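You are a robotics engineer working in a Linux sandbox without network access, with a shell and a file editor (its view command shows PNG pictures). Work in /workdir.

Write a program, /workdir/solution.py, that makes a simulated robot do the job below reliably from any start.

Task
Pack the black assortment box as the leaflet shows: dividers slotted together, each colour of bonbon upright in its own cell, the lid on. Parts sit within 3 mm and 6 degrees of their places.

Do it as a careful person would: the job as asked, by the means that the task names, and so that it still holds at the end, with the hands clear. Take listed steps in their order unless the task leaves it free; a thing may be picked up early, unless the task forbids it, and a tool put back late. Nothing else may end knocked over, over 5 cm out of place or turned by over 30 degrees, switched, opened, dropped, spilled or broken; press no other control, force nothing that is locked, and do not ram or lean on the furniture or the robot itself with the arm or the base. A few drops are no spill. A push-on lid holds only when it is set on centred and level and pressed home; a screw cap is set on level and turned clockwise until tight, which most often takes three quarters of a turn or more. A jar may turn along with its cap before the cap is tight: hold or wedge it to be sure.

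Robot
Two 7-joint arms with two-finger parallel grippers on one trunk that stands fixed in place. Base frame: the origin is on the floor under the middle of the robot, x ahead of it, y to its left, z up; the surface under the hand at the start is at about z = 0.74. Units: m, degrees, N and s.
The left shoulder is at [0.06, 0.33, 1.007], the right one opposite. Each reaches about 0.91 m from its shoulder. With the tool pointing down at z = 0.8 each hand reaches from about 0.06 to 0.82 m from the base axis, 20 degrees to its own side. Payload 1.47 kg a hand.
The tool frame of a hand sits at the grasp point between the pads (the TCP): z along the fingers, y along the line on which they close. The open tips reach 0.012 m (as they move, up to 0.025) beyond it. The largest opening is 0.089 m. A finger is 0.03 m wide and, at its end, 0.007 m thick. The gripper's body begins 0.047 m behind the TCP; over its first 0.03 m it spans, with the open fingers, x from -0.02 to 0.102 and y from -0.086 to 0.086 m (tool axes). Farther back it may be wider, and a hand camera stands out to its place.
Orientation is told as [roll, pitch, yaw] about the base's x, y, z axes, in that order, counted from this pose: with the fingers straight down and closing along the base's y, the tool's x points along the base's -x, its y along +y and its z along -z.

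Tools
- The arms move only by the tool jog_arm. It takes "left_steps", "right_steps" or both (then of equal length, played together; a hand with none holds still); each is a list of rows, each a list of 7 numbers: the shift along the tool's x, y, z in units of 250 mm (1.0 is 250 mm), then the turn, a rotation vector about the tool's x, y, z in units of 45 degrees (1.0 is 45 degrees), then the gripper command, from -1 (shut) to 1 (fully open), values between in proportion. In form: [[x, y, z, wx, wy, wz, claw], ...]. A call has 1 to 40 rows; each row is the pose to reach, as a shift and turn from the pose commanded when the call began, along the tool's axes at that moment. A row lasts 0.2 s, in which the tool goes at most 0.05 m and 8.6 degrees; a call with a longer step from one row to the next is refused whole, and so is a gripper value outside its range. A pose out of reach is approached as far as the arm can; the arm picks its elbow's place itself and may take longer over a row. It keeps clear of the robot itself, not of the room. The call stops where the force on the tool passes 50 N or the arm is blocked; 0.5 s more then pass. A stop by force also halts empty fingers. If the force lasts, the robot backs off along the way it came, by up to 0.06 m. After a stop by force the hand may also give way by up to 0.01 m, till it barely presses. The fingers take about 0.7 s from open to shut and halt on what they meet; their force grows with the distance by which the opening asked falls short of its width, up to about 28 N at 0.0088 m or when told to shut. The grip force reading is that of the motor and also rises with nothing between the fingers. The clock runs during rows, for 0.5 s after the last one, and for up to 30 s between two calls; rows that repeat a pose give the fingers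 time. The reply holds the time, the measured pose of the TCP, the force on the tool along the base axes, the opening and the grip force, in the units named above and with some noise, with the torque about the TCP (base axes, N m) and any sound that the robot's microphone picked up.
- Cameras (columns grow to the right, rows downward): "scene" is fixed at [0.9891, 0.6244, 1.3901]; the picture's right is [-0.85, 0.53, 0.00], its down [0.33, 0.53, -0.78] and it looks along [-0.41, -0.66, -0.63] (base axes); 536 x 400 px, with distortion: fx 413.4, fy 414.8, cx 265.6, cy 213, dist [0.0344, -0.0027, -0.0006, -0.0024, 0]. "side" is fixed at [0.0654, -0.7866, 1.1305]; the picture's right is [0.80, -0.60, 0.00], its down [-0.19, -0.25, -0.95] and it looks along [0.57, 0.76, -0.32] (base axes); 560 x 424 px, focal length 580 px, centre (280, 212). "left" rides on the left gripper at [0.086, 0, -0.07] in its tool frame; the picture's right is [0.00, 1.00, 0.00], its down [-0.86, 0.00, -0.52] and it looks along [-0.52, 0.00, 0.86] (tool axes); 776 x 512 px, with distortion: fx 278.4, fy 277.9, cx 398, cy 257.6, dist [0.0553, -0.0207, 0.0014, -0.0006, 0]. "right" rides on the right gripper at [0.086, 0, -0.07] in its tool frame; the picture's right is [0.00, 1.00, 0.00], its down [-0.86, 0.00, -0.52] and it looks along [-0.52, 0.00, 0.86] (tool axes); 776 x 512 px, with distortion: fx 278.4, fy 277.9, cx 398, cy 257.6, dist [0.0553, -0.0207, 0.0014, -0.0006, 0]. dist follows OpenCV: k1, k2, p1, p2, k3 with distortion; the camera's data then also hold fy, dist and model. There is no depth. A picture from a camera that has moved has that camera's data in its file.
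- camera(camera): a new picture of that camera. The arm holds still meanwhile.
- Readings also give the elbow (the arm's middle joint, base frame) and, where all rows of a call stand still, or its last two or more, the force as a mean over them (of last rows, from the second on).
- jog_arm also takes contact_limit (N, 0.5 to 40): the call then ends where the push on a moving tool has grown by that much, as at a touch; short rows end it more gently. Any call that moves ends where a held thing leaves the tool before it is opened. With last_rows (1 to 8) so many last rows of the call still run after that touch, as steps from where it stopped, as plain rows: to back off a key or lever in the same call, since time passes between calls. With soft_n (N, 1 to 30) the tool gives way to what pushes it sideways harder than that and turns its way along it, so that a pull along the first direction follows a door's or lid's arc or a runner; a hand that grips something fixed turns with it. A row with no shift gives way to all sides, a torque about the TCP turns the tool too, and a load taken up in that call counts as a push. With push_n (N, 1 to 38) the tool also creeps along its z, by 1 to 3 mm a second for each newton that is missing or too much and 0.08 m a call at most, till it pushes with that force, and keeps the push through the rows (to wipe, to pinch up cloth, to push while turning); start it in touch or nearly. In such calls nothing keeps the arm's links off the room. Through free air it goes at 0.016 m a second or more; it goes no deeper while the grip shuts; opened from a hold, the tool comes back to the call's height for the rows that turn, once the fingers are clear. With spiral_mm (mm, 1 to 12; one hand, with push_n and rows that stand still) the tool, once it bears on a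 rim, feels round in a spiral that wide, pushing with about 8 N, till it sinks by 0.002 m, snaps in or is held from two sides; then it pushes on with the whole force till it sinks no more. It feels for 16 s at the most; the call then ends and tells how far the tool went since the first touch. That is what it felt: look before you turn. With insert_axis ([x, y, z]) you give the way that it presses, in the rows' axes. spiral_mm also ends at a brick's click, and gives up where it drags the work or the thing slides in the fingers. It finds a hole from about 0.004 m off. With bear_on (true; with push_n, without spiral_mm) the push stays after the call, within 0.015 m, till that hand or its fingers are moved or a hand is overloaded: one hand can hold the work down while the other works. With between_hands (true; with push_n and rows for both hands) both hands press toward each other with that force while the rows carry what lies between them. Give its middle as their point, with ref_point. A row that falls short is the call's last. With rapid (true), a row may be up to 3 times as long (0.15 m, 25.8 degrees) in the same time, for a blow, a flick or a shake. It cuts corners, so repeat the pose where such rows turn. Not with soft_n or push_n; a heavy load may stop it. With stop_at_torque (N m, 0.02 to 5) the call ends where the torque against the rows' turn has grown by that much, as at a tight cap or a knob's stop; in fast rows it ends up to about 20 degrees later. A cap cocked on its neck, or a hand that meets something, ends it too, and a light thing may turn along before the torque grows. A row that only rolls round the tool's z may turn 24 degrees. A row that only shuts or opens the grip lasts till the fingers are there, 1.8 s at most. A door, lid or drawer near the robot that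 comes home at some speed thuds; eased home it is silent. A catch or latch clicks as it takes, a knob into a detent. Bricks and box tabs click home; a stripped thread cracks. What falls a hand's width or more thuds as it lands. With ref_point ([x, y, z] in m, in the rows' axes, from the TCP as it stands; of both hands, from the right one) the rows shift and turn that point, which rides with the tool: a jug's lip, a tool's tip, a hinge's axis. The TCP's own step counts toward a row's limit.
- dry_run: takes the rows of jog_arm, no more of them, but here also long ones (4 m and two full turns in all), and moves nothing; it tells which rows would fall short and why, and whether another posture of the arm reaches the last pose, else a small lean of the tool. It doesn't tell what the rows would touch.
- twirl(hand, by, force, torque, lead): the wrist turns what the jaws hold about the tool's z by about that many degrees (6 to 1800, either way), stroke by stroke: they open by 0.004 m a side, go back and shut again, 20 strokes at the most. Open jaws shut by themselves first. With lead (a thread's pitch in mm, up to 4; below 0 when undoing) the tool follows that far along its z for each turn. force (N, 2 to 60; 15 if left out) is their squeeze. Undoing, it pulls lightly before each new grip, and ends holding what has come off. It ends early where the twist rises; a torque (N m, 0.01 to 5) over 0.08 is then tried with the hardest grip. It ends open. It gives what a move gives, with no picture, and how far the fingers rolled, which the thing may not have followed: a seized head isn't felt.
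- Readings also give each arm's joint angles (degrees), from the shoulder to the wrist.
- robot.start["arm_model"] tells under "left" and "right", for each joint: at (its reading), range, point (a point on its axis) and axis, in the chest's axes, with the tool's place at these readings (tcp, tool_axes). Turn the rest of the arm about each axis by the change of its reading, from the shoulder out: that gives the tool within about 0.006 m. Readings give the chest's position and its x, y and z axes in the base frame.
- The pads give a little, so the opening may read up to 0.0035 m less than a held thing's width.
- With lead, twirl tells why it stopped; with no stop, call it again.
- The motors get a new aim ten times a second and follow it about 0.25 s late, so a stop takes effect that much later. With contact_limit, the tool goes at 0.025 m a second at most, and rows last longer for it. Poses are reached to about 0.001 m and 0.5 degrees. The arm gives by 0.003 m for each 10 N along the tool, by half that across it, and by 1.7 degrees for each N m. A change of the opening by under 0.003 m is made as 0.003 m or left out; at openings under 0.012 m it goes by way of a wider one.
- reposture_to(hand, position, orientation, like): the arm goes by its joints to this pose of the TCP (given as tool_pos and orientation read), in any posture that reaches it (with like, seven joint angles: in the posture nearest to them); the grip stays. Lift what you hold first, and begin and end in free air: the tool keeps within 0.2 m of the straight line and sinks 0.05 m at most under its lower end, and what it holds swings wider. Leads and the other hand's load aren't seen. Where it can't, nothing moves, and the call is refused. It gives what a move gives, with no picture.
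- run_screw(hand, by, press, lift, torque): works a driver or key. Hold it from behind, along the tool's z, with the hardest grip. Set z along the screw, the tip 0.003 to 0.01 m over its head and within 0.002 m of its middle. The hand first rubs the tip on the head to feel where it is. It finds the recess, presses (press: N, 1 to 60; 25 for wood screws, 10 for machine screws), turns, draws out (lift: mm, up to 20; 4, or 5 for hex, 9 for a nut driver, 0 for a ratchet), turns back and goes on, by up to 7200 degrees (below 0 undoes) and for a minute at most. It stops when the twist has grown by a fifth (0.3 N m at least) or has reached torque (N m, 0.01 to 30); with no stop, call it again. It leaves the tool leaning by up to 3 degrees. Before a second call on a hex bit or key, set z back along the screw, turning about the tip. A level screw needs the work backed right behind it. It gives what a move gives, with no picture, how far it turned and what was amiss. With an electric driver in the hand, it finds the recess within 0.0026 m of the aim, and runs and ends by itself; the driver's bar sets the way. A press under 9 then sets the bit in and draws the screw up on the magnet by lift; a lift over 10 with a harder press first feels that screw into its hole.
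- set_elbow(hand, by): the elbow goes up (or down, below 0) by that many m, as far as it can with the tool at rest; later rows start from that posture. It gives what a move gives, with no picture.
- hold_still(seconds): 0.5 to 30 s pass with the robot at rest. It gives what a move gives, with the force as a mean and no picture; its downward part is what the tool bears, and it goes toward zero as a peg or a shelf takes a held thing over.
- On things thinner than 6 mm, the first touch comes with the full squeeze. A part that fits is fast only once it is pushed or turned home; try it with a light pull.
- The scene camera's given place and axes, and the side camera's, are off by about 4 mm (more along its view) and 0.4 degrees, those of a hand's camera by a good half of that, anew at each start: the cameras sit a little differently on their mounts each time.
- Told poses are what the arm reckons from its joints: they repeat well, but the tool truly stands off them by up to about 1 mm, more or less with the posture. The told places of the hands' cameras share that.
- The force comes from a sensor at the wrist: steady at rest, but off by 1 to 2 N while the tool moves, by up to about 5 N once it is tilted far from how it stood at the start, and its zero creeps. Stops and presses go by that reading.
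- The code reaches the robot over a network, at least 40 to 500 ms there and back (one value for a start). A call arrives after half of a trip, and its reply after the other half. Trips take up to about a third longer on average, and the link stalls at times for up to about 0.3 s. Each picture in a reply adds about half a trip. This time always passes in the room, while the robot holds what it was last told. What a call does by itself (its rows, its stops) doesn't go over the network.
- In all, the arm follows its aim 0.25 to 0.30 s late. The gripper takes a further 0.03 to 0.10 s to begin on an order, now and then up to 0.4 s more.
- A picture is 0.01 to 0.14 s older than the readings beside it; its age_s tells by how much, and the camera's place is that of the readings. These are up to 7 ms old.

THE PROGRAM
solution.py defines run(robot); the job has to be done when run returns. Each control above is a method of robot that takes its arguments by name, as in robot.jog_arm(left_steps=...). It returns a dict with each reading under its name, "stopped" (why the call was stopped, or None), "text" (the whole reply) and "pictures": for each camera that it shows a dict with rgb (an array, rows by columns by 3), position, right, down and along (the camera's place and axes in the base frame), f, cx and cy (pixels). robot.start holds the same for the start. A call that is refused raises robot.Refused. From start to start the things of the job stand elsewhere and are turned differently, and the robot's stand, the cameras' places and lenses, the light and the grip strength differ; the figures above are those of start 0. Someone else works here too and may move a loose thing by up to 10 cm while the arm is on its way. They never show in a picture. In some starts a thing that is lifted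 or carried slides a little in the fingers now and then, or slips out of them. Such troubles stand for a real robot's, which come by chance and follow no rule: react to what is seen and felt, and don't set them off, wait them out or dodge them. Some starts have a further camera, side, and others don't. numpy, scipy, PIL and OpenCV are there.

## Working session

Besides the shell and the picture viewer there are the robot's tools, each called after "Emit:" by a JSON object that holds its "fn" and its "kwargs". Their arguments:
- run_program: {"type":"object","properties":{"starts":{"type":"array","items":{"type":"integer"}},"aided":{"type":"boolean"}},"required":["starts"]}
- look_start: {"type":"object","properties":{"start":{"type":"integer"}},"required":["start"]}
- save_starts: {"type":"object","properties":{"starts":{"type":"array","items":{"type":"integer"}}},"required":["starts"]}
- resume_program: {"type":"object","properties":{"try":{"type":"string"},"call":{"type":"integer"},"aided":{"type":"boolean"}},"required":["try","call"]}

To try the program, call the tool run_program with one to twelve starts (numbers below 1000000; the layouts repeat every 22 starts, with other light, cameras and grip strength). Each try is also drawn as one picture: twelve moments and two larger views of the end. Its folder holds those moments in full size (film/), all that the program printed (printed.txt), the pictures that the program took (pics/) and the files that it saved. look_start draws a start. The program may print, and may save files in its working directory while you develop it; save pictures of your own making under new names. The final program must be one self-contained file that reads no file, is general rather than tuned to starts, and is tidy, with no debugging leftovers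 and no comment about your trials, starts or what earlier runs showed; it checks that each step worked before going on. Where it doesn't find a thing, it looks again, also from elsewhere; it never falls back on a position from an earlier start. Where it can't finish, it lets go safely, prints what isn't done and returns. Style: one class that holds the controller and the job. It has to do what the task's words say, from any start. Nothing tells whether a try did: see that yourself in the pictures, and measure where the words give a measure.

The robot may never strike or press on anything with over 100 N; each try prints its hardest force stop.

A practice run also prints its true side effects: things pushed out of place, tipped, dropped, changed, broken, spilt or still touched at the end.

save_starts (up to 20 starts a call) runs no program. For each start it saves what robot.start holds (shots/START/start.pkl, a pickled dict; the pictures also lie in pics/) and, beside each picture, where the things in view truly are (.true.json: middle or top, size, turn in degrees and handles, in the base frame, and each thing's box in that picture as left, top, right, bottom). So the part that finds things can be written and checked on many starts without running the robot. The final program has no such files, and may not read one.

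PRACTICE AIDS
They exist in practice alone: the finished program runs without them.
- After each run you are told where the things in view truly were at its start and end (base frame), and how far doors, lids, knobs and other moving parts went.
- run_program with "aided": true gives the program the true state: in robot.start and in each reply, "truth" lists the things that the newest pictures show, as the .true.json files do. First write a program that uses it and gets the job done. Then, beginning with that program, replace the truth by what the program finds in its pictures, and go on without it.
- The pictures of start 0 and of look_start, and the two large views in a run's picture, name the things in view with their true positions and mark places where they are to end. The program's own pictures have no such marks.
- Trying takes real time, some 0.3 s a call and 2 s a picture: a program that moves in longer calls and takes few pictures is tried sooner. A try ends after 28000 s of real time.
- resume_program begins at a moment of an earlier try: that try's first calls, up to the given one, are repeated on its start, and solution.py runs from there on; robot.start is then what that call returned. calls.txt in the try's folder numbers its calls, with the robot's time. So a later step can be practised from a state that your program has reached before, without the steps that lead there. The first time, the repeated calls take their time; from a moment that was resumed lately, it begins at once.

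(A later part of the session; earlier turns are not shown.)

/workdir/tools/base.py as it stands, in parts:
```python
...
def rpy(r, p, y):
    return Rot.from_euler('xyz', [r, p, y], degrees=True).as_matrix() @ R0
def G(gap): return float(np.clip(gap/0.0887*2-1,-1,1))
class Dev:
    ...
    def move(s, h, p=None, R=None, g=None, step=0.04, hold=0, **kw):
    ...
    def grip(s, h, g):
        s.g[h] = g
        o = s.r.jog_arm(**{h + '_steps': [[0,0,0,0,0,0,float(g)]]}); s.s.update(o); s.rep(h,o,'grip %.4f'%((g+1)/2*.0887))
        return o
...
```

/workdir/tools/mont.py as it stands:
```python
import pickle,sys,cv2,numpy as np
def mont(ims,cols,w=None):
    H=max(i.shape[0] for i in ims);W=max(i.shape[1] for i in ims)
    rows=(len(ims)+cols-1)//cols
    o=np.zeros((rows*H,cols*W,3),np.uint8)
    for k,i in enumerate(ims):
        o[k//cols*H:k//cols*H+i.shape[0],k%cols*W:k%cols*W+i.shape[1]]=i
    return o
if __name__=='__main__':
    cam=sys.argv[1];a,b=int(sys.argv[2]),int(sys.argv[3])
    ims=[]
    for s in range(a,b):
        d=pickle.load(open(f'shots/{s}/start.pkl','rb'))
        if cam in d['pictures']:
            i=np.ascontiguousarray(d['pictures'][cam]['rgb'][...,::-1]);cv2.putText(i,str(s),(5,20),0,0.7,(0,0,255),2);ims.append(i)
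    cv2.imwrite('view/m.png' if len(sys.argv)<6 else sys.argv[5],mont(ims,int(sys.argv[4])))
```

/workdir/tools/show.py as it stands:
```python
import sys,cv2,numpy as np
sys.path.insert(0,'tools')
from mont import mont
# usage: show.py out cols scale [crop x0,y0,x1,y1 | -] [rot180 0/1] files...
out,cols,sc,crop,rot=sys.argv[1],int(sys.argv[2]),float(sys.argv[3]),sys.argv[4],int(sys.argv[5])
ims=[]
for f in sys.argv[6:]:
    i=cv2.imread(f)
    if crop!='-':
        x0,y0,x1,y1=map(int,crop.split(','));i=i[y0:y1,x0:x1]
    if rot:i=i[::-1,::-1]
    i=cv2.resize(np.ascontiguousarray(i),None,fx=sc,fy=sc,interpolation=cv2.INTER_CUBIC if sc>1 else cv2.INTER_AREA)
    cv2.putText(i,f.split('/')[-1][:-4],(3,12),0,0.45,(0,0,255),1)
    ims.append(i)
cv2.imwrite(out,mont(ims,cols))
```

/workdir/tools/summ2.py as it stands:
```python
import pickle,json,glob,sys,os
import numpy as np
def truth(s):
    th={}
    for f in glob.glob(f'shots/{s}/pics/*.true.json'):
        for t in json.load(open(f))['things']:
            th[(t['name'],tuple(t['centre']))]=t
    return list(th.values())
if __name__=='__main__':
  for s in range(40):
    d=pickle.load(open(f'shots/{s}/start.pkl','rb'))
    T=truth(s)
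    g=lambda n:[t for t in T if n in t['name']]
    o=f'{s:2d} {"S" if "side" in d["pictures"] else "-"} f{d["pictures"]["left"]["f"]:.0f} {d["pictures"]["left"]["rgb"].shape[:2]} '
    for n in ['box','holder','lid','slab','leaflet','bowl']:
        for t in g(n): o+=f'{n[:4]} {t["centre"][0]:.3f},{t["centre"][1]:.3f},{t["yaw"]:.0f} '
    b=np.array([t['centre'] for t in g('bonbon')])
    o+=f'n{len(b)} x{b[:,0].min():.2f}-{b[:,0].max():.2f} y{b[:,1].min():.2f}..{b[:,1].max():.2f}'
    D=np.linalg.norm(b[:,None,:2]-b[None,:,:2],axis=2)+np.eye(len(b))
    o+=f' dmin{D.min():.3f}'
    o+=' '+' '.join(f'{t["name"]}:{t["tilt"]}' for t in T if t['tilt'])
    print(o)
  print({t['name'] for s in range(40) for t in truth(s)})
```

View /workdir/view/b.png

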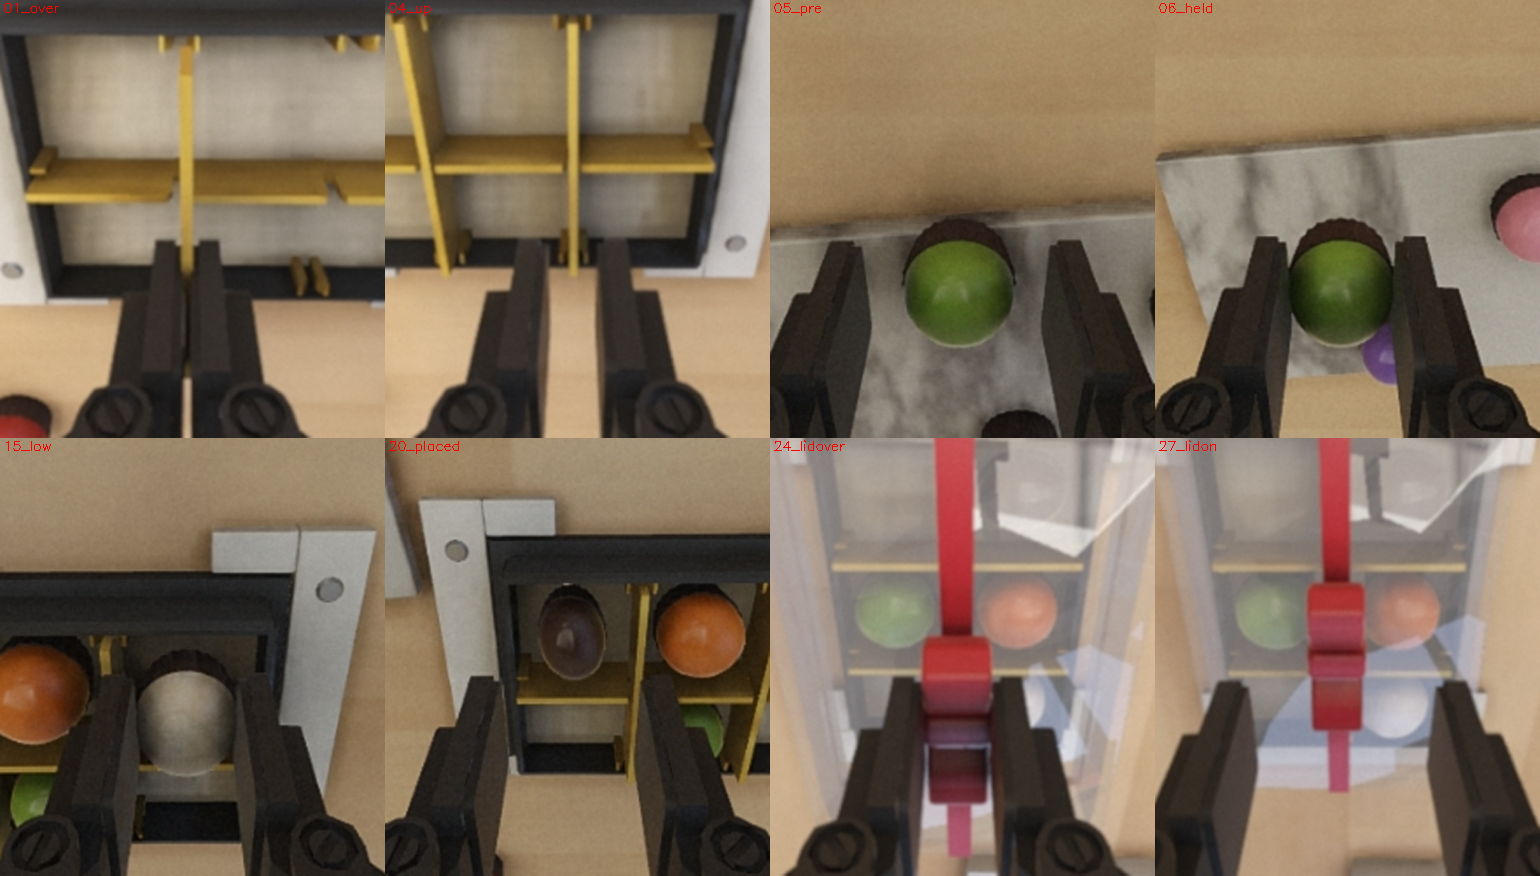

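View /workdir/view/a.png

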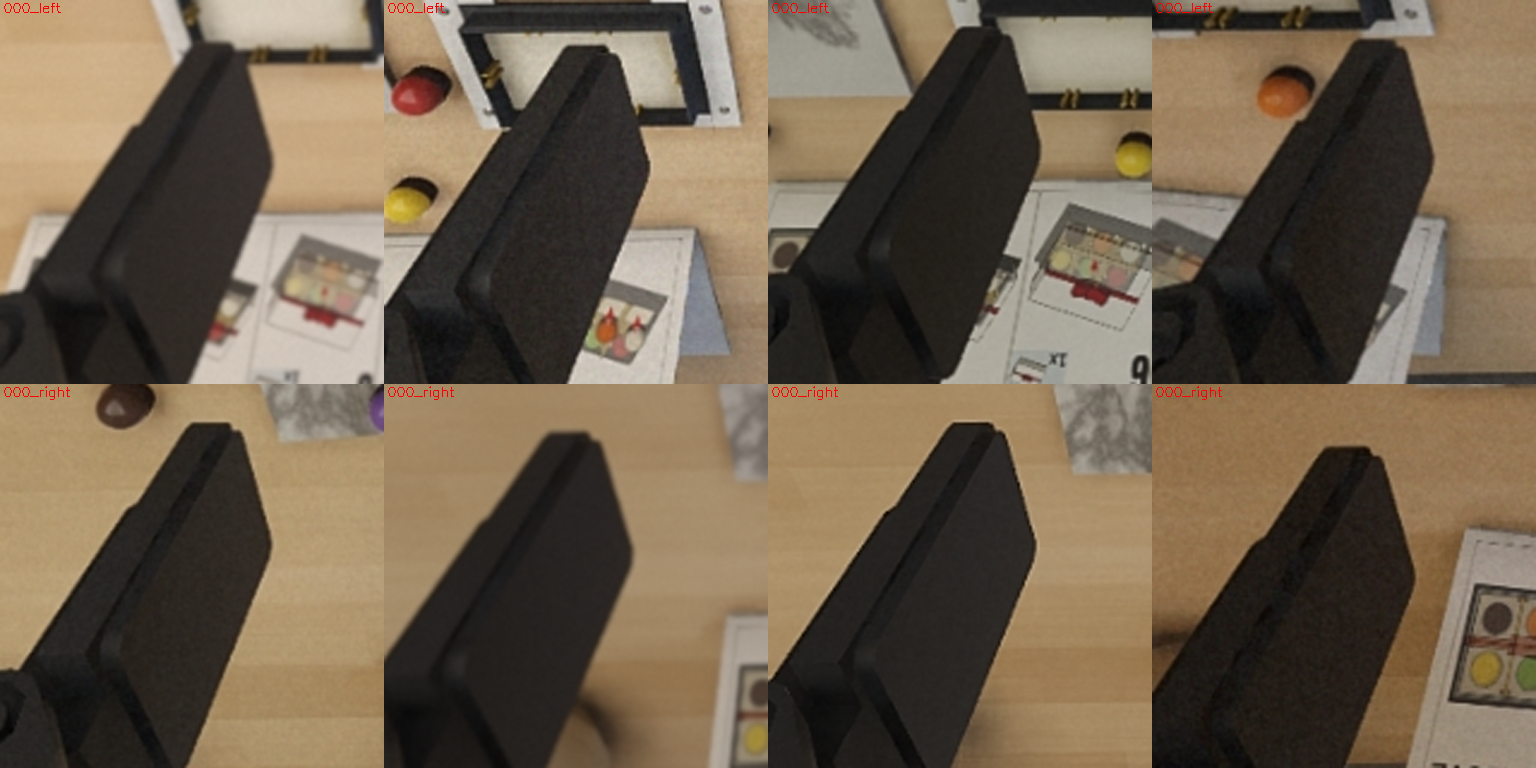

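```bash
cd /workdir; mkdir -p src
cat > tools/eng.py <<'E'
from types import SimpleNamespace as Record
import cv2, numpy as np, pickle
from scipy.spatial.transform import Rotation
np.set_printoptions(precision=4, suppress=True, linewidth=200)
DOWN = np.diag([-1.0, 1.0, -1.0])
def frame(R=None, p=(0, 0, 0)):
    T = np.eye(4); T[:3, :3] = np.eye(3) if R is None else R; T[:3, 3] = p; return T
def nudge(x): return frame(Rotation.from_rotvec(x[3:6]).as_matrix(), x[:3])
def apply(T, P): return np.asarray(P) @ T[:3, :3].T + T[:3, 3]
inv=np.linalg.inv
def told_camera(pic):
    return frame(Rotation.from_matrix(np.array([pic['right'], pic['down'], pic['along']]).T).as_matrix(), pic['position'])
def tool_of(state,h):
    return frame(Rotation.from_euler('xyz', state[h+'_orientation'], degrees=True).as_matrix() @ DOWN, state[h+'_tool_pos'])
def project(pic, cam, P):
    q = (np.asarray(P) - cam[:3, 3]) @ cam[:3, :3]
    x, y = q[..., 0] / q[..., 2], q[..., 1] / q[..., 2]
    k1, k2, p1, p2, k3 = pic['dist']; r = x * x + y * y
    s = 1 + r * (k1 + r * (k2 + r * k3))
    return np.stack([pic['f'] * (x * s + 2 * p1 * x * y + p2 * (r + 2 * x * x)) + pic['cx'], pic['fy'] * (y * s + 2 * p2 * x * y + p1 * (r + 2 * y * y)) + pic['cy']], -1)
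def rays(pic,cam,uv):
    K=np.array([[pic['f'],0,pic['cx']],[0,pic['fy'],pic['cy']],[0,0,1]])
    n=cv2.undistortPointsIter(np.array(uv,float).reshape(-1,1,2),K,np.array(pic['dist']),None,None,(3,50,1e-9)).reshape(-1,2)
    return np.c_[n,np.ones(len(n))]@cam[:3,:3].T
def onplane(pic,cam,uv,val,ax=2):
    d=rays(pic,cam,uv); return cam[:3,3]+d*((val-cam[ax,3])/d[:,ax])[:,None]
def sample(img, uv):
    uv = uv.astype(np.float32)
    return cv2.remap(img, uv[..., 0], uv[..., 1], cv2.INTER_LINEAR, borderMode=cv2.BORDER_REPLICATE)
def line(a, b, out, w, n):
    a,b=np.array(a,float),np.array(b,float); t=(np.arange(n)+.5)/n
    P=a+t[:,None]*(b-a); T=(b-a)/np.linalg.norm(b-a)
    return np.stack([P,np.tile(T,(n,1)),np.tile(np.array(out,float),(n,1)),np.tile(np.array(w,float),(n,1))],1)
def outline(pic,cam,E):
    uv=project(pic,cam,E[:,0]); t=project(pic,cam,E[:,0]+1e-4*E[:,1])-uv; o=project(pic,cam,E[:,0]+1e-4*E[:,2])-uv
    n=np.c_[-t[:,1],t[:,0]]; n/=np.linalg.norm(n,axis=1)[:,None]; n*=np.sign((n*o).sum(1))[:,None]
    return uv,n
def search(img,uv,n,w,reach):
    s=np.arange(-reach-1.5,reach+1.51,0.5)
    prof=(sample(img,uv[:,None]+s[None,:,None]*n[:,None])*w[:,None]).sum(2)
    g=prof[:,4:]+prof[:,3:-1]-prof[:,1:-3]-prof[:,:-4]; s=s[2:-2]
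    k=g[:,1:-1].argmax(1)+1; i=np.arange(len(k)); a,b,c=g[i,k-1],g[i,k],g[i,k+1]
    ok=(b>=a)&(b>=c); d=s[k]+0.25*(a-c)/np.minimum(a-2*b+c,-1e-6)
    H,W=img.shape[:2]; ok&=(uv[:,0]>4)&(uv[:,1]>4)&(uv[:,0]<W-5)&(uv[:,1]<H-5)
    return np.where(ok,d,0),np.where(ok,b/2,0)
def gfit(model,x0,sig,reaches,thr=12):
    """model(x)-> list of (pic,cam,E)"""
    x=np.array(x0,float); x0=x.copy(); sig=np.array(sig,float)
    for reach in reaches:
        tg=[];ns=[];st=[]
        for pic,cam,E in model(x):
            if 'img' not in pic: pic['img']=cv2.GaussianBlur(pic['rgb'].astype(np.float32),(0,0),0.6)
            uv,n=outline(pic,cam,E); d,s=search(pic['img'],uv,n,E[:,3],reach); tg.append(uv+d[:,None]*n);ns.append(n);st.append(s)
        tg,ns,st=map(np.concatenate,(tg,ns,st))
        res=lambda x:((np.concatenate([project(p,c,E[:,0]) for p,c,E in model(x)])-tg)*ns).sum(1)
        r=res(x);J=np.stack([(res(x+np.eye(len(x))[i]*1e-6)-r)/1e-6 for i in range(len(x))],1); dx=np.zeros(len(x))
        for it in range(8):
            c=max(0.5,reach*0.6**it/1.5); rr=r+J@dx
            w=(st>thr)/(1+(rr/c)**2)**2/0.5**2
            A=J.T@(J*w[:,None])+np.diag(1/sig**2)
            dx=-np.linalg.solve(A,J.T@(w*r)+(x-x0)/sig**2)
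        x=x+dx
    rr=r+J@dx; ok=(st>thr)&(abs(rr)<1)
    return x,np.sqrt(np.diag(np.linalg.inv(A))),rr,ok
def draw(pic,cam,E,crop=None,sc=3,ok=None):
    im=cv2.resize(np.ascontiguousarray(pic['rgb'][...,::-1]),None,fx=sc,fy=sc,interpolation=cv2.INTER_CUBIC)
    for i,(u,v) in enumerate(project(pic,cam,E[:,0] if E.ndim==3 else E)):
        if abs(u)<3000 and abs(v)<3000: cv2.circle(im,(int(round((u+.5)*sc-.5)),int(round((v+.5)*sc-.5))),1,(0,255,0) if ok is None or ok[i] else (0,0,255),-1)
    return im if crop is None else im[crop[1]*sc:crop[3]*sc,crop[0]*sc:crop[2]*sc]
def load(f): return pickle.load(open(f,'rb'))
def tip(gap): return 0.0251-0.05+np.sqrt(0.05**2-(gap/2-0.0105)**2)
E
cat > tools/fing.py <<'E'
import sys; sys.path.insert(0,'tools')
from eng import *
W=(.5,.4,.1)
def fingers(gap,m):
    # m: far x, outer thickness, near x, tip-edge z offset, bottom offset, near x of tip edge
    z=tip(gap);g=gap/2;E=[]
    for s in(-1,1):
        E+=[line((-m[0],s*g,z-.008),(-m[0],s*g,z-.030),(0,-s,0),W,14),
            line((.008,s*g,z+m[4]),(-.008,s*g,z+m[4]),(0,-s,0),W,14),
            line((.015,s*(g+m[1]),z-.006),(.015,s*(g+m[1]),z-.015),(0,s,0),W,8),
            line((.015,s*(g+m[2]),z-.021),(.015,s*(g+m[2]),z-.034),(0,s,0),W,10),
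            line((m[5],s*(g+.0022),z+m[3]),(m[5],s*(g+.0048),z+m[3]),(0,0,1),W,6)]
    return np.concatenate(E)
M0=[.015,.006,.0095,-.0012,0,.0138]
NOM=frame(np.array([[0,1,0],[-.8559,0,-.5172],[-.5172,0,.8559]]).T,(.086,0,-.07))
if __name__=='__main__':
    ims=[]
    for s in range(16):
      d=load(f'shots/{s}/start.pkl')
      for h in('left','right'):
        p=d['pictures'][h]
        x,sd,rr,ok=gfit(lambda x:[(p,nudge(np.r_[x[:3],0,0,0])@NOM@nudge(np.r_[0,0,0,x[3:]]),fingers(.0887,M0))],np.zeros(6),[.003]*3+[.005]*3,[14,8,4,2,2])
        print(s,h,x[:3]*1e3,np.degrees(x[3:]),ok.mean().round(2),rr[ok].std().round(2))
        if s<2: ims.append(draw(p,nudge(np.r_[x[:3],0,0,0])@NOM@nudge(np.r_[0,0,0,x[3:]]),fingers(.0887,M0),(200,290,310,420),4,ok))
    print(sd)
    cv2.imwrite('view/a.png',np.hstack(ims))
E
python3 tools/fing.py
```

```text
0 left [-1.676   0.3384 -0.2332] [0.0209 0.1123 0.0402] 0.54 0.12
0 right [-0.6644  0.7827 -0.521 ] [-0.0247  0.0797  0.1333] 0.52 0.1
1 left [-3.2946  1.0344 -0.76  ] [-0.0177  0.0954 -0.0002] 0.51 0.17
1 right [-2.9627  2.9655  2.2241] [-0.0261  0.2285  0.5839] 0.45 0.13
2 left [0.2693 2.1046 4.4814] [0.1204 0.0913 0.0382] 0.54 0.11
2 right [-2.8019  0.2237  0.4401] [ 0.0113  0.0659 -0.0147] 0.45 0.17
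3 left [-0.794   0.9084  1.8122] [-0.0623  0.0796 -0.0938] 0.52 0.1
3 right [-0.846   3.7178  1.7474] [0.0132 0.1332 0.0408] 0.51 0.15
4 left [ 1.779   1.8497 -6.2004] [-0.0183  0.1305  0.1245] 0.5 0.17
4 right [-2.0259 -2.5285 -3.0636] [-0.1171 -0.1005 -0.1244] 0.54 0.06
5 left [-1.0457 -1.7362  4.5832] [ 0.0435  0.0213 -0.0017] 0.54 0.08
5 right [-0.8951  1.079   2.0032] [0.1009 0.0716 0.0084] 0.53 0.18
6 left [ 0.8988  2.0316 -0.2893] [-0.0011  0.0195 -0.0856] 0.53 0.13
6 right [-1.364  -2.2916  1.7989] [-0.0105 -0.0129 -0.0483] 0.54 0.1
7 left [-2.4252  0.2882 -0.7927] [-0.0711  0.0495 -0.0491] 0.5 0.09
7 right [-2.0755  0.5824  1.4403] [-0.0271  0.0342  0.016 ] 0.52 0.1
8 left [ 2.3891  1.2314 -2.301 ] [-0.0125 -0.0215 -0.1633] 0.53 0.09
8 right [ 0.7265 -0.4577 -1.4325] [-0.0268  0.0381  0.0224] 0.52 0.11
9 left [-1.2688  0.335   0.8853] [-0.0096  0.0196 -0.0615] 0.55 0.1
9 right [-6.2602  0.0269  3.2486] [-0.0188  0.013  -0.0081] 0.53 0.08
10 left [-2.408  -0.1915  2.268 ] [0.0628 0.0124 0.0207] 0.52 0.14
10 right [-3.4319 -1.6283  3.4157] [ 0.0009 -0.002   0.1097] 0.53 0.17
11 left [-1.6752  0.8264  1.6532] [ 0.0595 -0.0592 -0.0063] 0.54 0.08
11 right [-1.7104 -0.0835  2.4648] [-0.0123  0.0729  0.1442] 0.55 0.1
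12 left [ 0.5467 -0.2465 -1.4684] [-0.0153 -0.0716 -0.0379] 0.54 0.08
12 right [-2.611  -1.0964  8.437 ] [ 0.1103 -0.1883 -0.5256] 0.51 0.17
13 left [-1.8708 -2.8319  4.8204] [ 0.0401 -0.1141 -0.0302] 0.55 0.15
13 right [-0.9516 -1.3485 -0.8959] [-0.0102 -0.0262 -0.0245] 0.52 0.12
14 left [ 0.1627 -1.4986 -1.3268] [ 0.0041  0.0033 -0.0851] 0.51 0.08
14 right [ 0.2851 -1.4102  0.2685] [-0.0116 -0.0077 -0.0497] 0.54 0.17
15 left [-2.5009 -1.917   0.0311] [-0.0498  0.0034 -0.0739] 0.53 0.13
15 right [-3.1938  0.5516  0.8836] [-0.0334  0.0244 -0.032 ] 0.54 0.14
[0.0003 0.0005 0.0004 0.0045 0.0039 0.0017]
```

View /workdir/view/a.png

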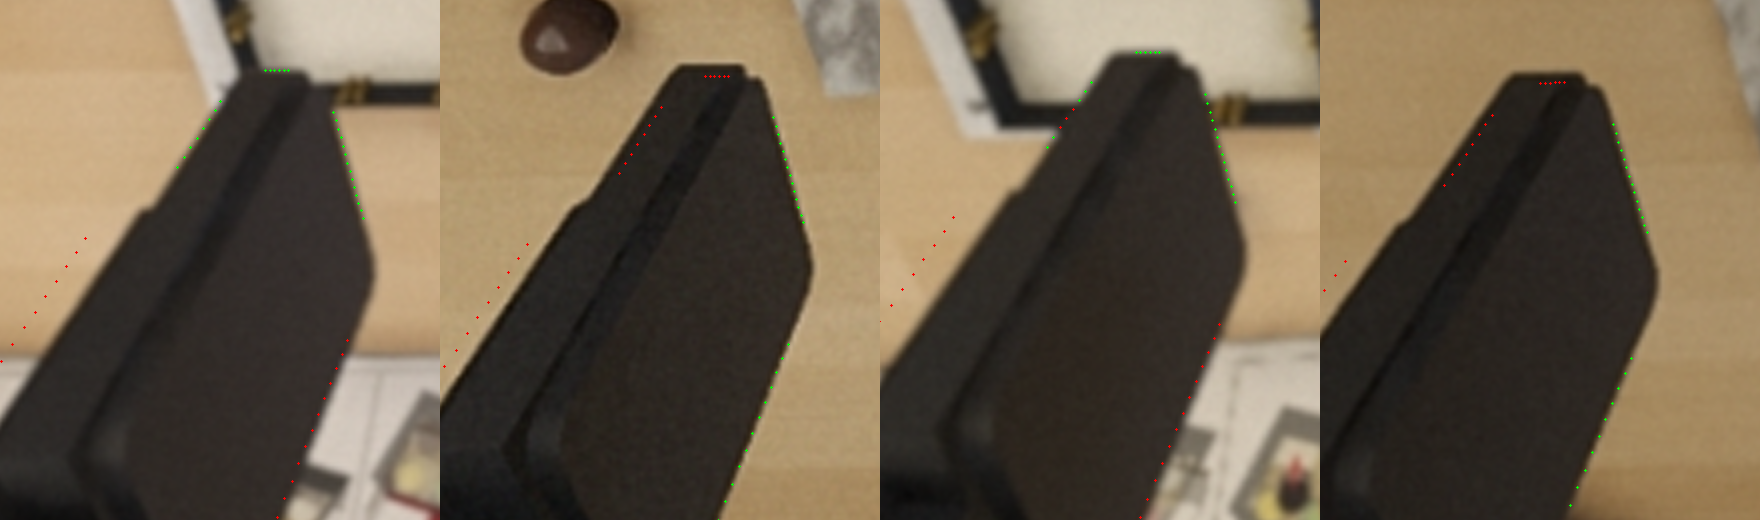

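```bash
cd /workdir; cp tools/base.py solution.py; cat >> solution.py <<'E'
def run(robot):
    d = Dev(robot)
    d.move('left',[0.35,0.42,0.97],rpy(0,0,30))
    for h,s in (('right',-1),('left',1)):
        c=np.array([0.603,0.01,0])
        for yaw,back,z,tilt in ((0,0.04,0.81,0),(0,0.02,0.86,0),(45,0.04,0.81,0),(90,0.04,0.81,0),(90,0.0,0.87,0),(135,0.04,0.82,0),(180,0.04,0.81,0),(180,0.03,0.86,0),(270,0.04,0.81,0)):
            R=rpy(0,0,s*yaw)
            d.move(h,c-back*R[:,0]+[0,0,z],R,hold=2); d.pic(h,'box'+h)
        d.move(h,c+[0,0,0.85],rpy(0,0,s*150))
        d.move(h,[0.42,s*0.42,0.80],rpy(0,0,s*90))
        for gap in (0.0887,0.06,0.045,0.03,0.016):
            d.grip(h,G(gap)); d.pic(h,'gap'+h)
        d.move(h,[0.35,s*0.42,0.97],rpy(0,0,s*60),g=1)
    print(robot.dry_run(left_steps=[[0,0,0,0,0,0,1],[0,-3,0,0,0,0,1],[0,0,0,0,0,3,1]]))
    print(robot.dry_run(left_steps=[[0,0.1,0,0,0,0,1]]))
E
```

```text
(no output)
```

Emit:
{"fn": "run_program", "kwargs": {"starts": [9,13], "aided": true}}

```text
start 9: the program ran to its end; ended at 79 s after 65 calls; force stops 0; side effects: none; picture: runs/008_start9/film.png
truly, at the start (base frame, m): long divider middle [0.565, 0.235, 0.755], turned -85.0 degrees; short divider middle [0.486, 0.227, 0.755], turned -85.0 degrees; short divider middle [0.525, 0.231, 0.755], turned -85.0 degrees; lemon bonbon middle [0.467, -0.291, 0.753], turned -29.0 degrees; espresso bonbon middle [0.726, -0.37, 0.753], turned -112.0 degrees; cherry bonbon middle [0.492, -0.084, 0.753], turned 40.0 degrees; apricot bonbon middle [0.57, -0.288, 0.761], turned -124.0 degrees; coconut bonbon middle [0.712, -0.295, 0.753], turned -11.0 degrees; lime bonbon middle [0.648, -0.392, 0.753], turned -48.0 degrees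; clear gift lid middle [0.732, 0.296, 0.766], turned -116.0 degrees; divider holder middle [0.525, 0.231, 0.746], turned -85.0 degrees; assortment box middle [0.603, 0.01, 0.751], turned -90.0 degrees; rose bonbon middle [0.572, -0.173, 0.761], turned -86.0 degrees; marble slab middle [0.605, -0.197, 0.744], turned -86.0 degrees; blueberry bonbon middle [0.637, -0.222, 0.761], turned -86.0 degrees
truly, at the end (base frame, m): long divider middle [0.565, 0.235, 0.755], turned -85.0 degrees; short divider middle [0.486, 0.227, 0.755], turned -85.0 degrees; short divider middle [0.525, 0.231, 0.755], turned -85.0 degrees; lemon bonbon middle [0.467, -0.291, 0.753], turned -29.0 degrees; espresso bonbon middle [0.726, -0.37, 0.753], turned -112.0 degrees; cherry bonbon middle [0.492, -0.084, 0.753], turned 40.0 degrees; apricot bonbon middle [0.57, -0.288, 0.761], turned -124.0 degrees; coconut bonbon middle [0.712, -0.295, 0.753], turned -11.0 degrees; lime bonbon middle [0.648, -0.392, 0.753], turned -48.0 degrees; clear gift lid middle [0.732, 0.296, 0.766], turned -116.0 degrees; divider holder middle [0.525, 0.231, 0.746], turned -85.0 degrees; rose bonbon middle [0.572, -0.173, 0.761], turned -86.0 degrees; blueberry bonbon middle [0.637, -0.222, 0.761], turned -86.0 degrees; marble slab middle [0.605, -0.197, 0.744], turned -86.0 degrees
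lt': 0, 'foot_top_z': [0.748, 0.773]}, {'name': 'blueberry bonbon', 'centre': [0.637, -0.222, 0.761], 'size': [0.029, 0.028, 0.026], 'yaw': -86.0, 'tilt': 0, 'foot_top_z': [0.748, 0.773]}, {'name': 'marble slab', 'centre': [0.605, -0.197, 0.744], 'size': [0.22, 0.124, 0.008], 'yaw': -86.0, 'tilt': 0, 'foot_top_z': [0.74, 0.748]}], 'pictures': {}}
{'stopped': None, 'text': 'every row is in reach', 'every row is in reach': '', 'truth': [{'name': 'long divider', 'centre': [0.565, 0.235, 0.755], 'size': [0.123, 0.002, 0.022], 'yaw': -85.0, 'tilt': 0, 'foot_top_z': [0.744, 0.766]}, {'name': 'short divider', 'centre': [0.486, 0.227, 0.755], 'size': [0.081, 0.002, 0.022], 'yaw': -85.0, 'tilt': 0, 'foot_top_z': [0.744, 0.766]}, {'name': 'short divider', 'centre': [0.525, 0.231, 0.755], 'size': [0.081, 0.002, 0.022], 'yaw': -85.0, 'tilt': 0, 'foot_top_z': [0.744, 0.766]}, {'name': 'lemon bonbon', 'centre': [0.467, -0.291, 0.753], 'size': [0.029, 0.028, 0.026], 'yaw': -29.0, 'tilt': 0, 'foot_top_z': [0.74, 0.765]}, {'name': 'espresso bonbon', 'centre': [0.726, -0.37, 0.753], 'size': [0.029, 0.028, 0.026], 'yaw': -112.0, 'tilt': 0, 'foot_top_z': [0.74, 0.765]}, {'name': 'cherry bonbon', 'centre': [0.492, -0.084, 0.753], 'size': [0.029, 0.028, 0.026], 'yaw': 40.0, 'tilt': 0, 'foot_top_z': [0.74, 0.765]}, {'name': 'apricot bonbon', 'centre': [0.57, -0.288, 0.761], 'size': [0.029, 0.028, 0.026], 'yaw': -124.0, 'tilt': 0, 'foot_top_z': [0.748, 0.773]}, {'name': 'coconut bonbon', 'centre': [0.712, -0.295, 0.753], 'size': [0.029, 0.028, 0.026], 'yaw': -11.0, 'tilt': 0, 'foot_top_z': [0.74, 0.765]}, {'name': 'lime bonbon', 'centre': [0.648, -0.392, 0.753], 'size': [0.029, 0.028, 0.026], 'yaw': -48.0, 'tilt': 0, 'foot_top_z': [0.74, 0.765]}, {'name': 'clear gift lid', 'centre': [0.732, 0.296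, 0.766], 'size': [0.138, 0.096, 0.052], 'yaw': -116.0, 'tilt': 0, 'foot_top_z': [0.74, 0.792]}, {'name': 'divider holder', 'centre': [0.525, 0.231, 0.746], 'size': [0.144, 0.11, 0.012], 'yaw': -85.0, 'tilt': 0, 'foot_top_z': [0.74, 0.752]}, {'name': 'rose bonbon', 'centre': [0.572, -0.173, 0.761], 'size': [0.029, 0.028, 0.026], 'yaw': -86.0, 'tilt': 0, 'foot_top_z': [0.748, 0.773]}, {'name': 'blueberry bonbon', 'centre': [0.637, -0.222, 0.761], 'size': [0.029, 0.028, 0.026], 'yaw': -86.0, 'tilt': 0, 'foot_top_z': [0.748, 0.773]}, {'name': 'marble slab', 'centre': [0.605, -0.197, 0.744], 'size': [0.22, 0.124, 0.008], 'yaw': -86.0, 'tilt': 0, 'foot_top_z': [0.74, 0.748]}], 'pictures': {}}

start 13: the program ran to its end; ended at 93 s after 65 calls; force stops 0; side effects: none; picture: runs/008_start13/film.png
truly, at the start (base frame, m): long divider middle [0.651, 0.268, 0.755], turned -71.0 degrees; short divider middle [0.575, 0.242, 0.755], turned -71.0 degrees; short divider middle [0.613, 0.255, 0.755], turned -71.0 degrees; lemon bonbon middle [0.702, 0.123, 0.753], turned 107.0 degrees; espresso bonbon middle [0.465, 0.092, 0.753], turned 144.0 degrees; cherry bonbon middle [0.382, -0.331, 0.753], turned -137.0 degrees; apricot bonbon middle [0.572, -0.302, 0.761], turned 76.0 degrees; coconut bonbon middle [0.458, 0.007, 0.753], turned -92.0 degrees; lime bonbon middle [0.717, -0.075, 0.753], turned -135.0 degrees; clear gift lid middle [0.819, 0.223, 0.766], turned 89.0 degrees; rose bonbon middle [0.582, -0.218, 0.761], turned -97.0 degrees; marble slab middle [0.61, -0.249, 0.744], turned -97.0 degrees; blueberry bonbon middle [0.637, -0.279, 0.761], turned -97.0 degrees; assortment box middle [0.603, 0.01, 0.751], turned -90.0 degrees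; divider holder middle [0.613, 0.255, 0.746], turned -71.0 degrees
truly, at the end (base frame, m): long divider middle [0.651, 0.268, 0.755], turned -71.0 degrees; short divider middle [0.575, 0.242, 0.755], turned -71.0 degrees; short divider middle [0.613, 0.255, 0.755], turned -71.0 degrees; lemon bonbon middle [0.702, 0.123, 0.753], turned 107.0 degrees; espresso bonbon middle [0.465, 0.092, 0.753], turned 144.0 degrees; cherry bonbon middle [0.382, -0.331, 0.753], turned -137.0 degrees; apricot bonbon middle [0.572, -0.302, 0.761], turned 76.0 degrees; coconut bonbon middle [0.458, 0.007, 0.753], turned -92.0 degrees; lime bonbon middle [0.717, -0.075, 0.753], turned -135.0 degrees; clear gift lid middle [0.819, 0.223, 0.766], turned 89.0 degrees; rose bonbon middle [0.582, -0.218, 0.761], turned -97.0 degrees; divider holder middle [0.613, 0.255, 0.746], turned -71.0 degrees; blueberry bonbon middle [0.637, -0.279, 0.761], turned -97.0 degrees; marble slab middle [0.61, -0.249, 0.744], turned -97.0 degrees
-97.0, 'tilt': 0, 'foot_top_z': [0.748, 0.773]}, {'name': 'divider holder', 'centre': [0.613, 0.255, 0.746], 'size': [0.144, 0.11, 0.012], 'yaw': -71.0, 'tilt': 0, 'foot_top_z': [0.74, 0.752]}, {'name': 'marble slab', 'centre': [0.61, -0.249, 0.744], 'size': [0.22, 0.124, 0.008], 'yaw': -97.0, 'tilt': 0, 'foot_top_z': [0.74, 0.748]}], 'pictures': {}}
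{'stopped': None, 'text': 'every row is in reach', 'every row is in reach': '', 'truth': [{'name': 'long divider', 'centre': [0.651, 0.268, 0.755], 'size': [0.123, 0.002, 0.022], 'yaw': -71.0, 'tilt': 0, 'foot_top_z': [0.744, 0.766]}, {'name': 'short divider', 'centre': [0.575, 0.242, 0.755], 'size': [0.081, 0.002, 0.022], 'yaw': -71.0, 'tilt': 0, 'foot_top_z': [0.744, 0.766]}, {'name': 'short divider', 'centre': [0.613, 0.255, 0.755], 'size': [0.081, 0.002, 0.022], 'yaw': -71.0, 'tilt': 0, 'foot_top_z': [0.744, 0.766]}, {'name': 'lemon bonbon', 'centre': [0.702, 0.123, 0.753], 'size': [0.029, 0.028, 0.026], 'yaw': 107.0, 'tilt': 0, 'foot_top_z': [0.74, 0.765]}, {'name': 'espresso bonbon', 'centre': [0.465, 0.092, 0.753], 'size': [0.029, 0.028, 0.026], 'yaw': 144.0, 'tilt': 0, 'foot_top_z': [0.74, 0.765]}, {'name': 'cherry bonbon', 'centre': [0.382, -0.331, 0.753], 'size': [0.029, 0.028, 0.026], 'yaw': -137.0, 'tilt': 0, 'foot_top_z': [0.74, 0.765]}, {'name': 'apricot bonbon', 'centre': [0.572, -0.302, 0.761], 'size': [0.029, 0.028, 0.026], 'yaw': 76.0, 'tilt': 0, 'foot_top_z': [0.748, 0.773]}, {'name': 'coconut bonbon', 'centre': [0.458, 0.007, 0.753], 'size': [0.029, 0.028, 0.026], 'yaw': -92.0, 'tilt': 0, 'foot_top_z': [0.74, 0.765]}, {'name': 'lime bonbon', 'centre': [0.717, -0.075, 0.753], 'size': [0.029, 0.028, 0.026], 'yaw': -135.0, 'tilt': 0, 'foot_top_z': [0.74, 0.765]}, {'name': 'clear gift lid', 'centre': [0.819, 0.223, 0.766], 'size': [0.138, 0.096, 0.052], 'yaw': 89.0, 'tilt': 0, 'foot_top_z': [0.74, 0.792]}, {'name': 'rose bonbon', 'centre': [0.582, -0.218, 0.761], 'size': [0.029, 0.028, 0.026], 'yaw': -97.0, 'tilt': 0, 'foot_top_z': [0.748, 0.773]}, {'name': 'divider holder', 'centre': [0.613, 0.255, 0.746], 'size': [0.144, 0.11, 0.012], 'yaw': -71.0, 'tilt':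 0, 'foot_top_z': [0.74, 0.752]}, {'name': 'blueberry bonbon', 'centre': [0.637, -0.279, 0.761], 'size': [0.029, 0.028, 0.026], 'yaw': -97.0, 'tilt': 0, 'foot_top_z': [0.748, 0.773]}, {'name': 'marble slab', 'centre': [0.61, -0.249, 0.744], 'size': [0.22, 0.124, 0.008], 'yaw': -97.0, 'tilt': 0, 'foot_top_z': [0.74, 0.748]}], 'pictures': {}}
```

```bash
cd /workdir; grep -o "'text': .\{0,420\}" runs/008_start9/printed.txt | head -1; grep -o "q7 [-0-9.]*" runs/008_start9/printed.txt | tr '\n' ' '; echo; awk '{print}' runs/008_start9/printed.txt | grep move | grep -o "err.*\] F" | tr '\n' ' ' | cut -c1-1200; cat > tools/boxfit.py <<'E'
import sys,glob; sys.path.insert(0,'tools')
from eng import *
from fing import NOM
from mont import mont
W=(.5,.4,.1)
def boxedges(T,eye,m):
    # m: flange a,b, flange h, outer a,b, inner a,b, rim h, floor h
    e=apply(inv(T),eye);E=[];kind=[]
    for ax in (0,1):
        for s in (-1,1):
            o=np.zeros(3);o[ax]=s;t=np.zeros(3);t[1-ax]=1
            ang=lambda q:(q[0]-s*e[ax])/(e[2]-q[1])
            outer=[(m[ax],0,m[1-ax]),(m[ax],m[2],m[1-ax]),(m[3+ax],m[7],m[4-ax])]
            inner=[(m[5+ax],m[7],m[6-ax]),(m[5+ax],m[8],m[6-ax])]
            k=max(range(3),key=lambda i:ang(outer[i]));q=outer[k]
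            L=0.036 if (k==0 and ax==1) else (0.058,0.038)[1-ax]
            E.append(line(o*q[0]-t*L+(0,0,q[1]),o*q[0]+t*L+(0,0,q[1]),o,W,24));kind+=[k]*24
            k=min(range(2),key=lambda i:ang(inner[i]));q=inner[k];L=(0.052,0.032)[1-ax]
            E.append(line(o*q[0]-t*L+(0,0,q[1]),o*q[0]+t*L+(0,0,q[1]),-o,W,24));kind+=[3+k]*24
    E=np.concatenate(E);E[:,:3]=E[:,:3]@T[:3,:3].T;E[:,0]+=T[:3,3]
    return E,np.array(kind)
def mount(x): return nudge(np.r_[x[:3],0,0,0])@NOM@nudge(np.r_[0,0,0,x[3:]])
M0=np.array([.07,.049,.006,.0655,.0445,.063,.042,.022,.006])
def views(run,h,tag='box'):
    D=[load(f) for f in sorted(glob.glob(f'{run}/*_{tag}{h}.pkl'))]
    Xs=[inv(tool_of(d['state'],h))@told_camera(d['pic']) for d in D]
    X=frame(Rotation.from_matrix([x[:3,:3] for x in Xs]).mean().as_matrix(),np.mean([x[:3,3] for x in Xs],0))
    return [(d['pic'],told_camera(d['pic'])@inv(X),d['state'][h+'_finger_gap']) for d in D]
if __name__=='__main__':
  for run in ('runs/008_start9','runs/008_start13'):
    for h in ('right','left'):
        V=views(run,h)
        def T(x): return frame(Rotation.from_euler('z',-np.pi/2+x[9]).as_matrix(),np.array([.603,.01,.74])+x[6:9])
        def model(x): return [(p,t@mount(x[:6]),boxedges(T(x),(t@NOM)[:3,3],M0+x[10:])[0]) for p,t,g in V]
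        x,sd,rr,ok=gfit(model,np.zeros(19),[.003]*3+[.005]*3+[.002,.002,.0005,.01]+[.0001,.0001,.001,.002,.002,.002,.002,.0001,.0002],[12,8,4,3,2])
        print(run,h,x[:3]*1e3,np.degrees(x[3:6]).round(2),'box',x[6:9]*1e3,np.degrees(x[9]).round(2),'\n   ',((M0+x[10:])*1e3).round(2),ok.mean().round(2),rr[ok].std().round(2))
        np.save(f'{run}/X{h}.npy',x[:6])
        # per-view box pose with that calibration
        for p,t,g in V:
            y,sd,rr2,ok2=gfit(lambda y:[(p,t@mount(x[:6]),boxedges(T(np.r_[x[:6],y]),(t@NOM)[:3,3],M0+x[10:])[0])],x[6:10],[.003]*3+[.02],[4,2,2])
            print('      ',(y[:3]*1e3).round(1),np.degrees(y[3]).round(2),rr2[ok2].std().round(2),end=';')
        print()
  ms=model(x);cv2.imwrite('view/a.png',mont([draw(*ms[i],(180,20,620,330),2,ok[i*192:i*192+192]) for i in (0,2,3,6)],2))
E
python3 tools/boxfit.py
```

```text
'text': 'left hand would fall short: row 2, 3 (row 2: the arm is stretched; short by 0.304 m and 0.0 degrees; another posture of the arm reaches the last pose)', 'left hand would fall short': 'row 2, 3 (row 2: the arm is stretched; short by 0.304 m and 0.0 degrees; another posture of the arm reaches the last pose)', 'truth': [{'name': 'long divider', 'centre': [0.565, 0.235, 0.755], 'size': [0.123, 0.002, 0.022], 'yaw': -85.
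q7 -155.2 q7 -122.6 q7 -120.0 q7 -75.9 q7 -26.9 q7 -27.7 q7 21.5 q7 68.0 q7 65.3 q7 148.4 q7 27.2 q7 -60.7 q7 -60.6 q7 -60.6 q7 -60.6 q7 -60.6 q7 -60.6 q7 -89.1 q7 -151.4 q7 -150.3 q7 -112.3 q7 -71.6 q7 -66.7 q7 -27.7 q7 15.9 q7 17.4 q7 103.6 q7 -11.0 q7 -104.2 q7 -104.2 q7 -104.1 q7 -104.1 q7 -104.1 q7 -104.1 q7 -115.3 
err [-0.6  0.3 -0.6] [ 0.  -0.2  0.2] F err [0.3 0.1 0.2] [-0.2 -0.1 -0.1] F err [0.2 0.7 0.8] [-0.2 -0.1 -0.1] F err [ 0.   0.4 -0.1] [-0.2 -0.1  0.1] F err [0.  0.2 0.3] [ 0.1 -0.3  0.2] F err [0.1 0.5 0.7] [ 0.  -0.1  0.1] F err [-0.4  0.3  0.1] [-0.1 -0.1  0.1] F err [0.3 0.  0.3] [ 0.   0.1 -0. ] F err [ 0.  -0.2  0.5] [-0.   0.1 -0. ] F err [-1.5 -5.1  3.8] [-0.1 -0.3  6.7] F err [ 3.  -4.5  4.2] [ 0.4 -0.1  6.8] F err [ 54.8 -23.    3.1] [ 0.1 -0.2  6.9] F err [ 54.8 -31.3   3. ] [ 0.2 -0.3  6.9] F err [-0.9  0.5 -0.4] [ 0.1 -0.1  0. ] F err [ 0.   0.3 -0.2] [ 0.1 -0.1  0. ] F err [0.6 0.5 0. ] [ 0.   0.1 -0.1] F err [-0.1  0.4  0.2] [-0.1 -0.1 -0.1] F err [-0.1  0.3  0.4] [-0.1 -0.1 -0.1] F err [-0.5  1.  -0.1] [-0.2 -0.1 -0. ] F err [0.  0.3 0.2] [-0.2  0.1  0. ] F err [0.  0.2 0.3] [-0.2  0.1  0. ] F err [ 0.6  0.5 -0.1] [-0.  -0.2  0. ] F err [0.4 0.3 0.3] [ 0.  -0.1  0. ] F err [ 0.1 -0.1  0.6] [-0.2 -0.1 -0.1] F err [-1.2  0.4  0.4] [-0.  -0.2  0.1] F 
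runs/008_start9 right [-3.8611 -0.6185  2.5028] [-0.16  0.33 -0.25] box [ 0.3161 -0.0663  0.072 ] 0.2 
    [70.28 48.72  7.05 63.91 42.86 61.82 40.86 21.81  6.74] 0.8 0.27
       [ 0.3 -0.   0.1] 0.19 0.15;       [ 0.4 -0.1  0.1] 0.18 0.17;       [ 0.4  0.  -0.1] 0.17 0.19;       [ 0.3 -0.3 -0.2] 0.2 0.28;       [ 0.4 -0.2 -0.1] 0.23 0.3;       [ 0.2 -0.2 -0.1] 0.2 0.23;       [ 0.3 -0.1  0.1] 0.2 0.15;       [ 0.4 -0.1  0.2] 0.17 0.15;       [ 0.3 -0.5  0.7] 0.22 0.3;
runs/008_start9 left [-0.1987 -0.432   0.2414] [-0.25  0.26 -0.12] box [ 0.0054 -0.4588  0.0263] 0.03 
    [70.46 48.63  6.59 63.64 42.77 61.65 40.73 21.84  6.63] 0.85 0.29
       [ 0.  -0.5  0.3] 0.06 0.15;       [-0.  -0.5  0.7] 0.04 0.18;       [-0.  -0.4  0. ] -0.01 0.13;       [ 0.1 -0.5 -0.4] 0.0 0.19;       [-0.1 -0.4 -0.1] 0.01 0.15;       [-0.1 -0.5 -0.2] 0.02 0.13;       [ 0.  -0.5 -0.1] 0.04 0.25;       [ 0.1 -0.4  0.2] 0.03 0.15;       [-0.1 -0.4  0.1] 0.01 0.19;
runs/008_start13 right [-0.0307 -1.2741 -2.4194] [-0.17  0.02 -0.22] box [-0.0588  0.1391 -0.0627] 0.21 
    [70.44 48.65  6.87 63.93 43.29 61.79 40.86 21.76  6.87] 0.82 0.34
       [-0.3  0.2 -0.1] 0.2 0.27;       [ 0.2 -0.1  0.4] 0.19 0.31;       [-0.   0.1 -0.1] 0.21 0.22;       [-0.1  0.1  0. ] 0.24 0.3;       [-0.   0.2 -0.2] 0.19 0.14;       [-0.2  0.3 -0.1] 0.19 0.2;       [ 0.   0.1 -0.1] 0.19 0.31;       [-0.1  0.1  0. ] 0.16 0.23;       [-0.   0.2 -0.1] 0.18 0.14;
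runs/008_start13 left [-1.0117 -3.2351  4.218 ] [-0.05 -0.09  0.4 ] box [0.8776 0.8241 0.1522] -0.33 
    [70.39 48.55  6.77 63.3  42.74 61.98 40.81 21.92  6.26] 0.74 0.44
       [0.9 0.3 1. ] -0.33 0.37;       [1.1 1.  0.2] -0.41 0.2;       [0.9 0.6 0.2] -0.39 0.28;       [ 0.6  0.7 -0. ] -0.39 0.22;       [0.9 0.6 0.5] -0.38 0.28;       [0.6 0.8 0.1] -0.36 0.3;       [0.8 0.9 0.1] -0.31 0.49;       [ 0.8  1.1 -0.1] -0.3 0.17;       [ 0.8  1.5 -0.2] -0.12 0.35;
```

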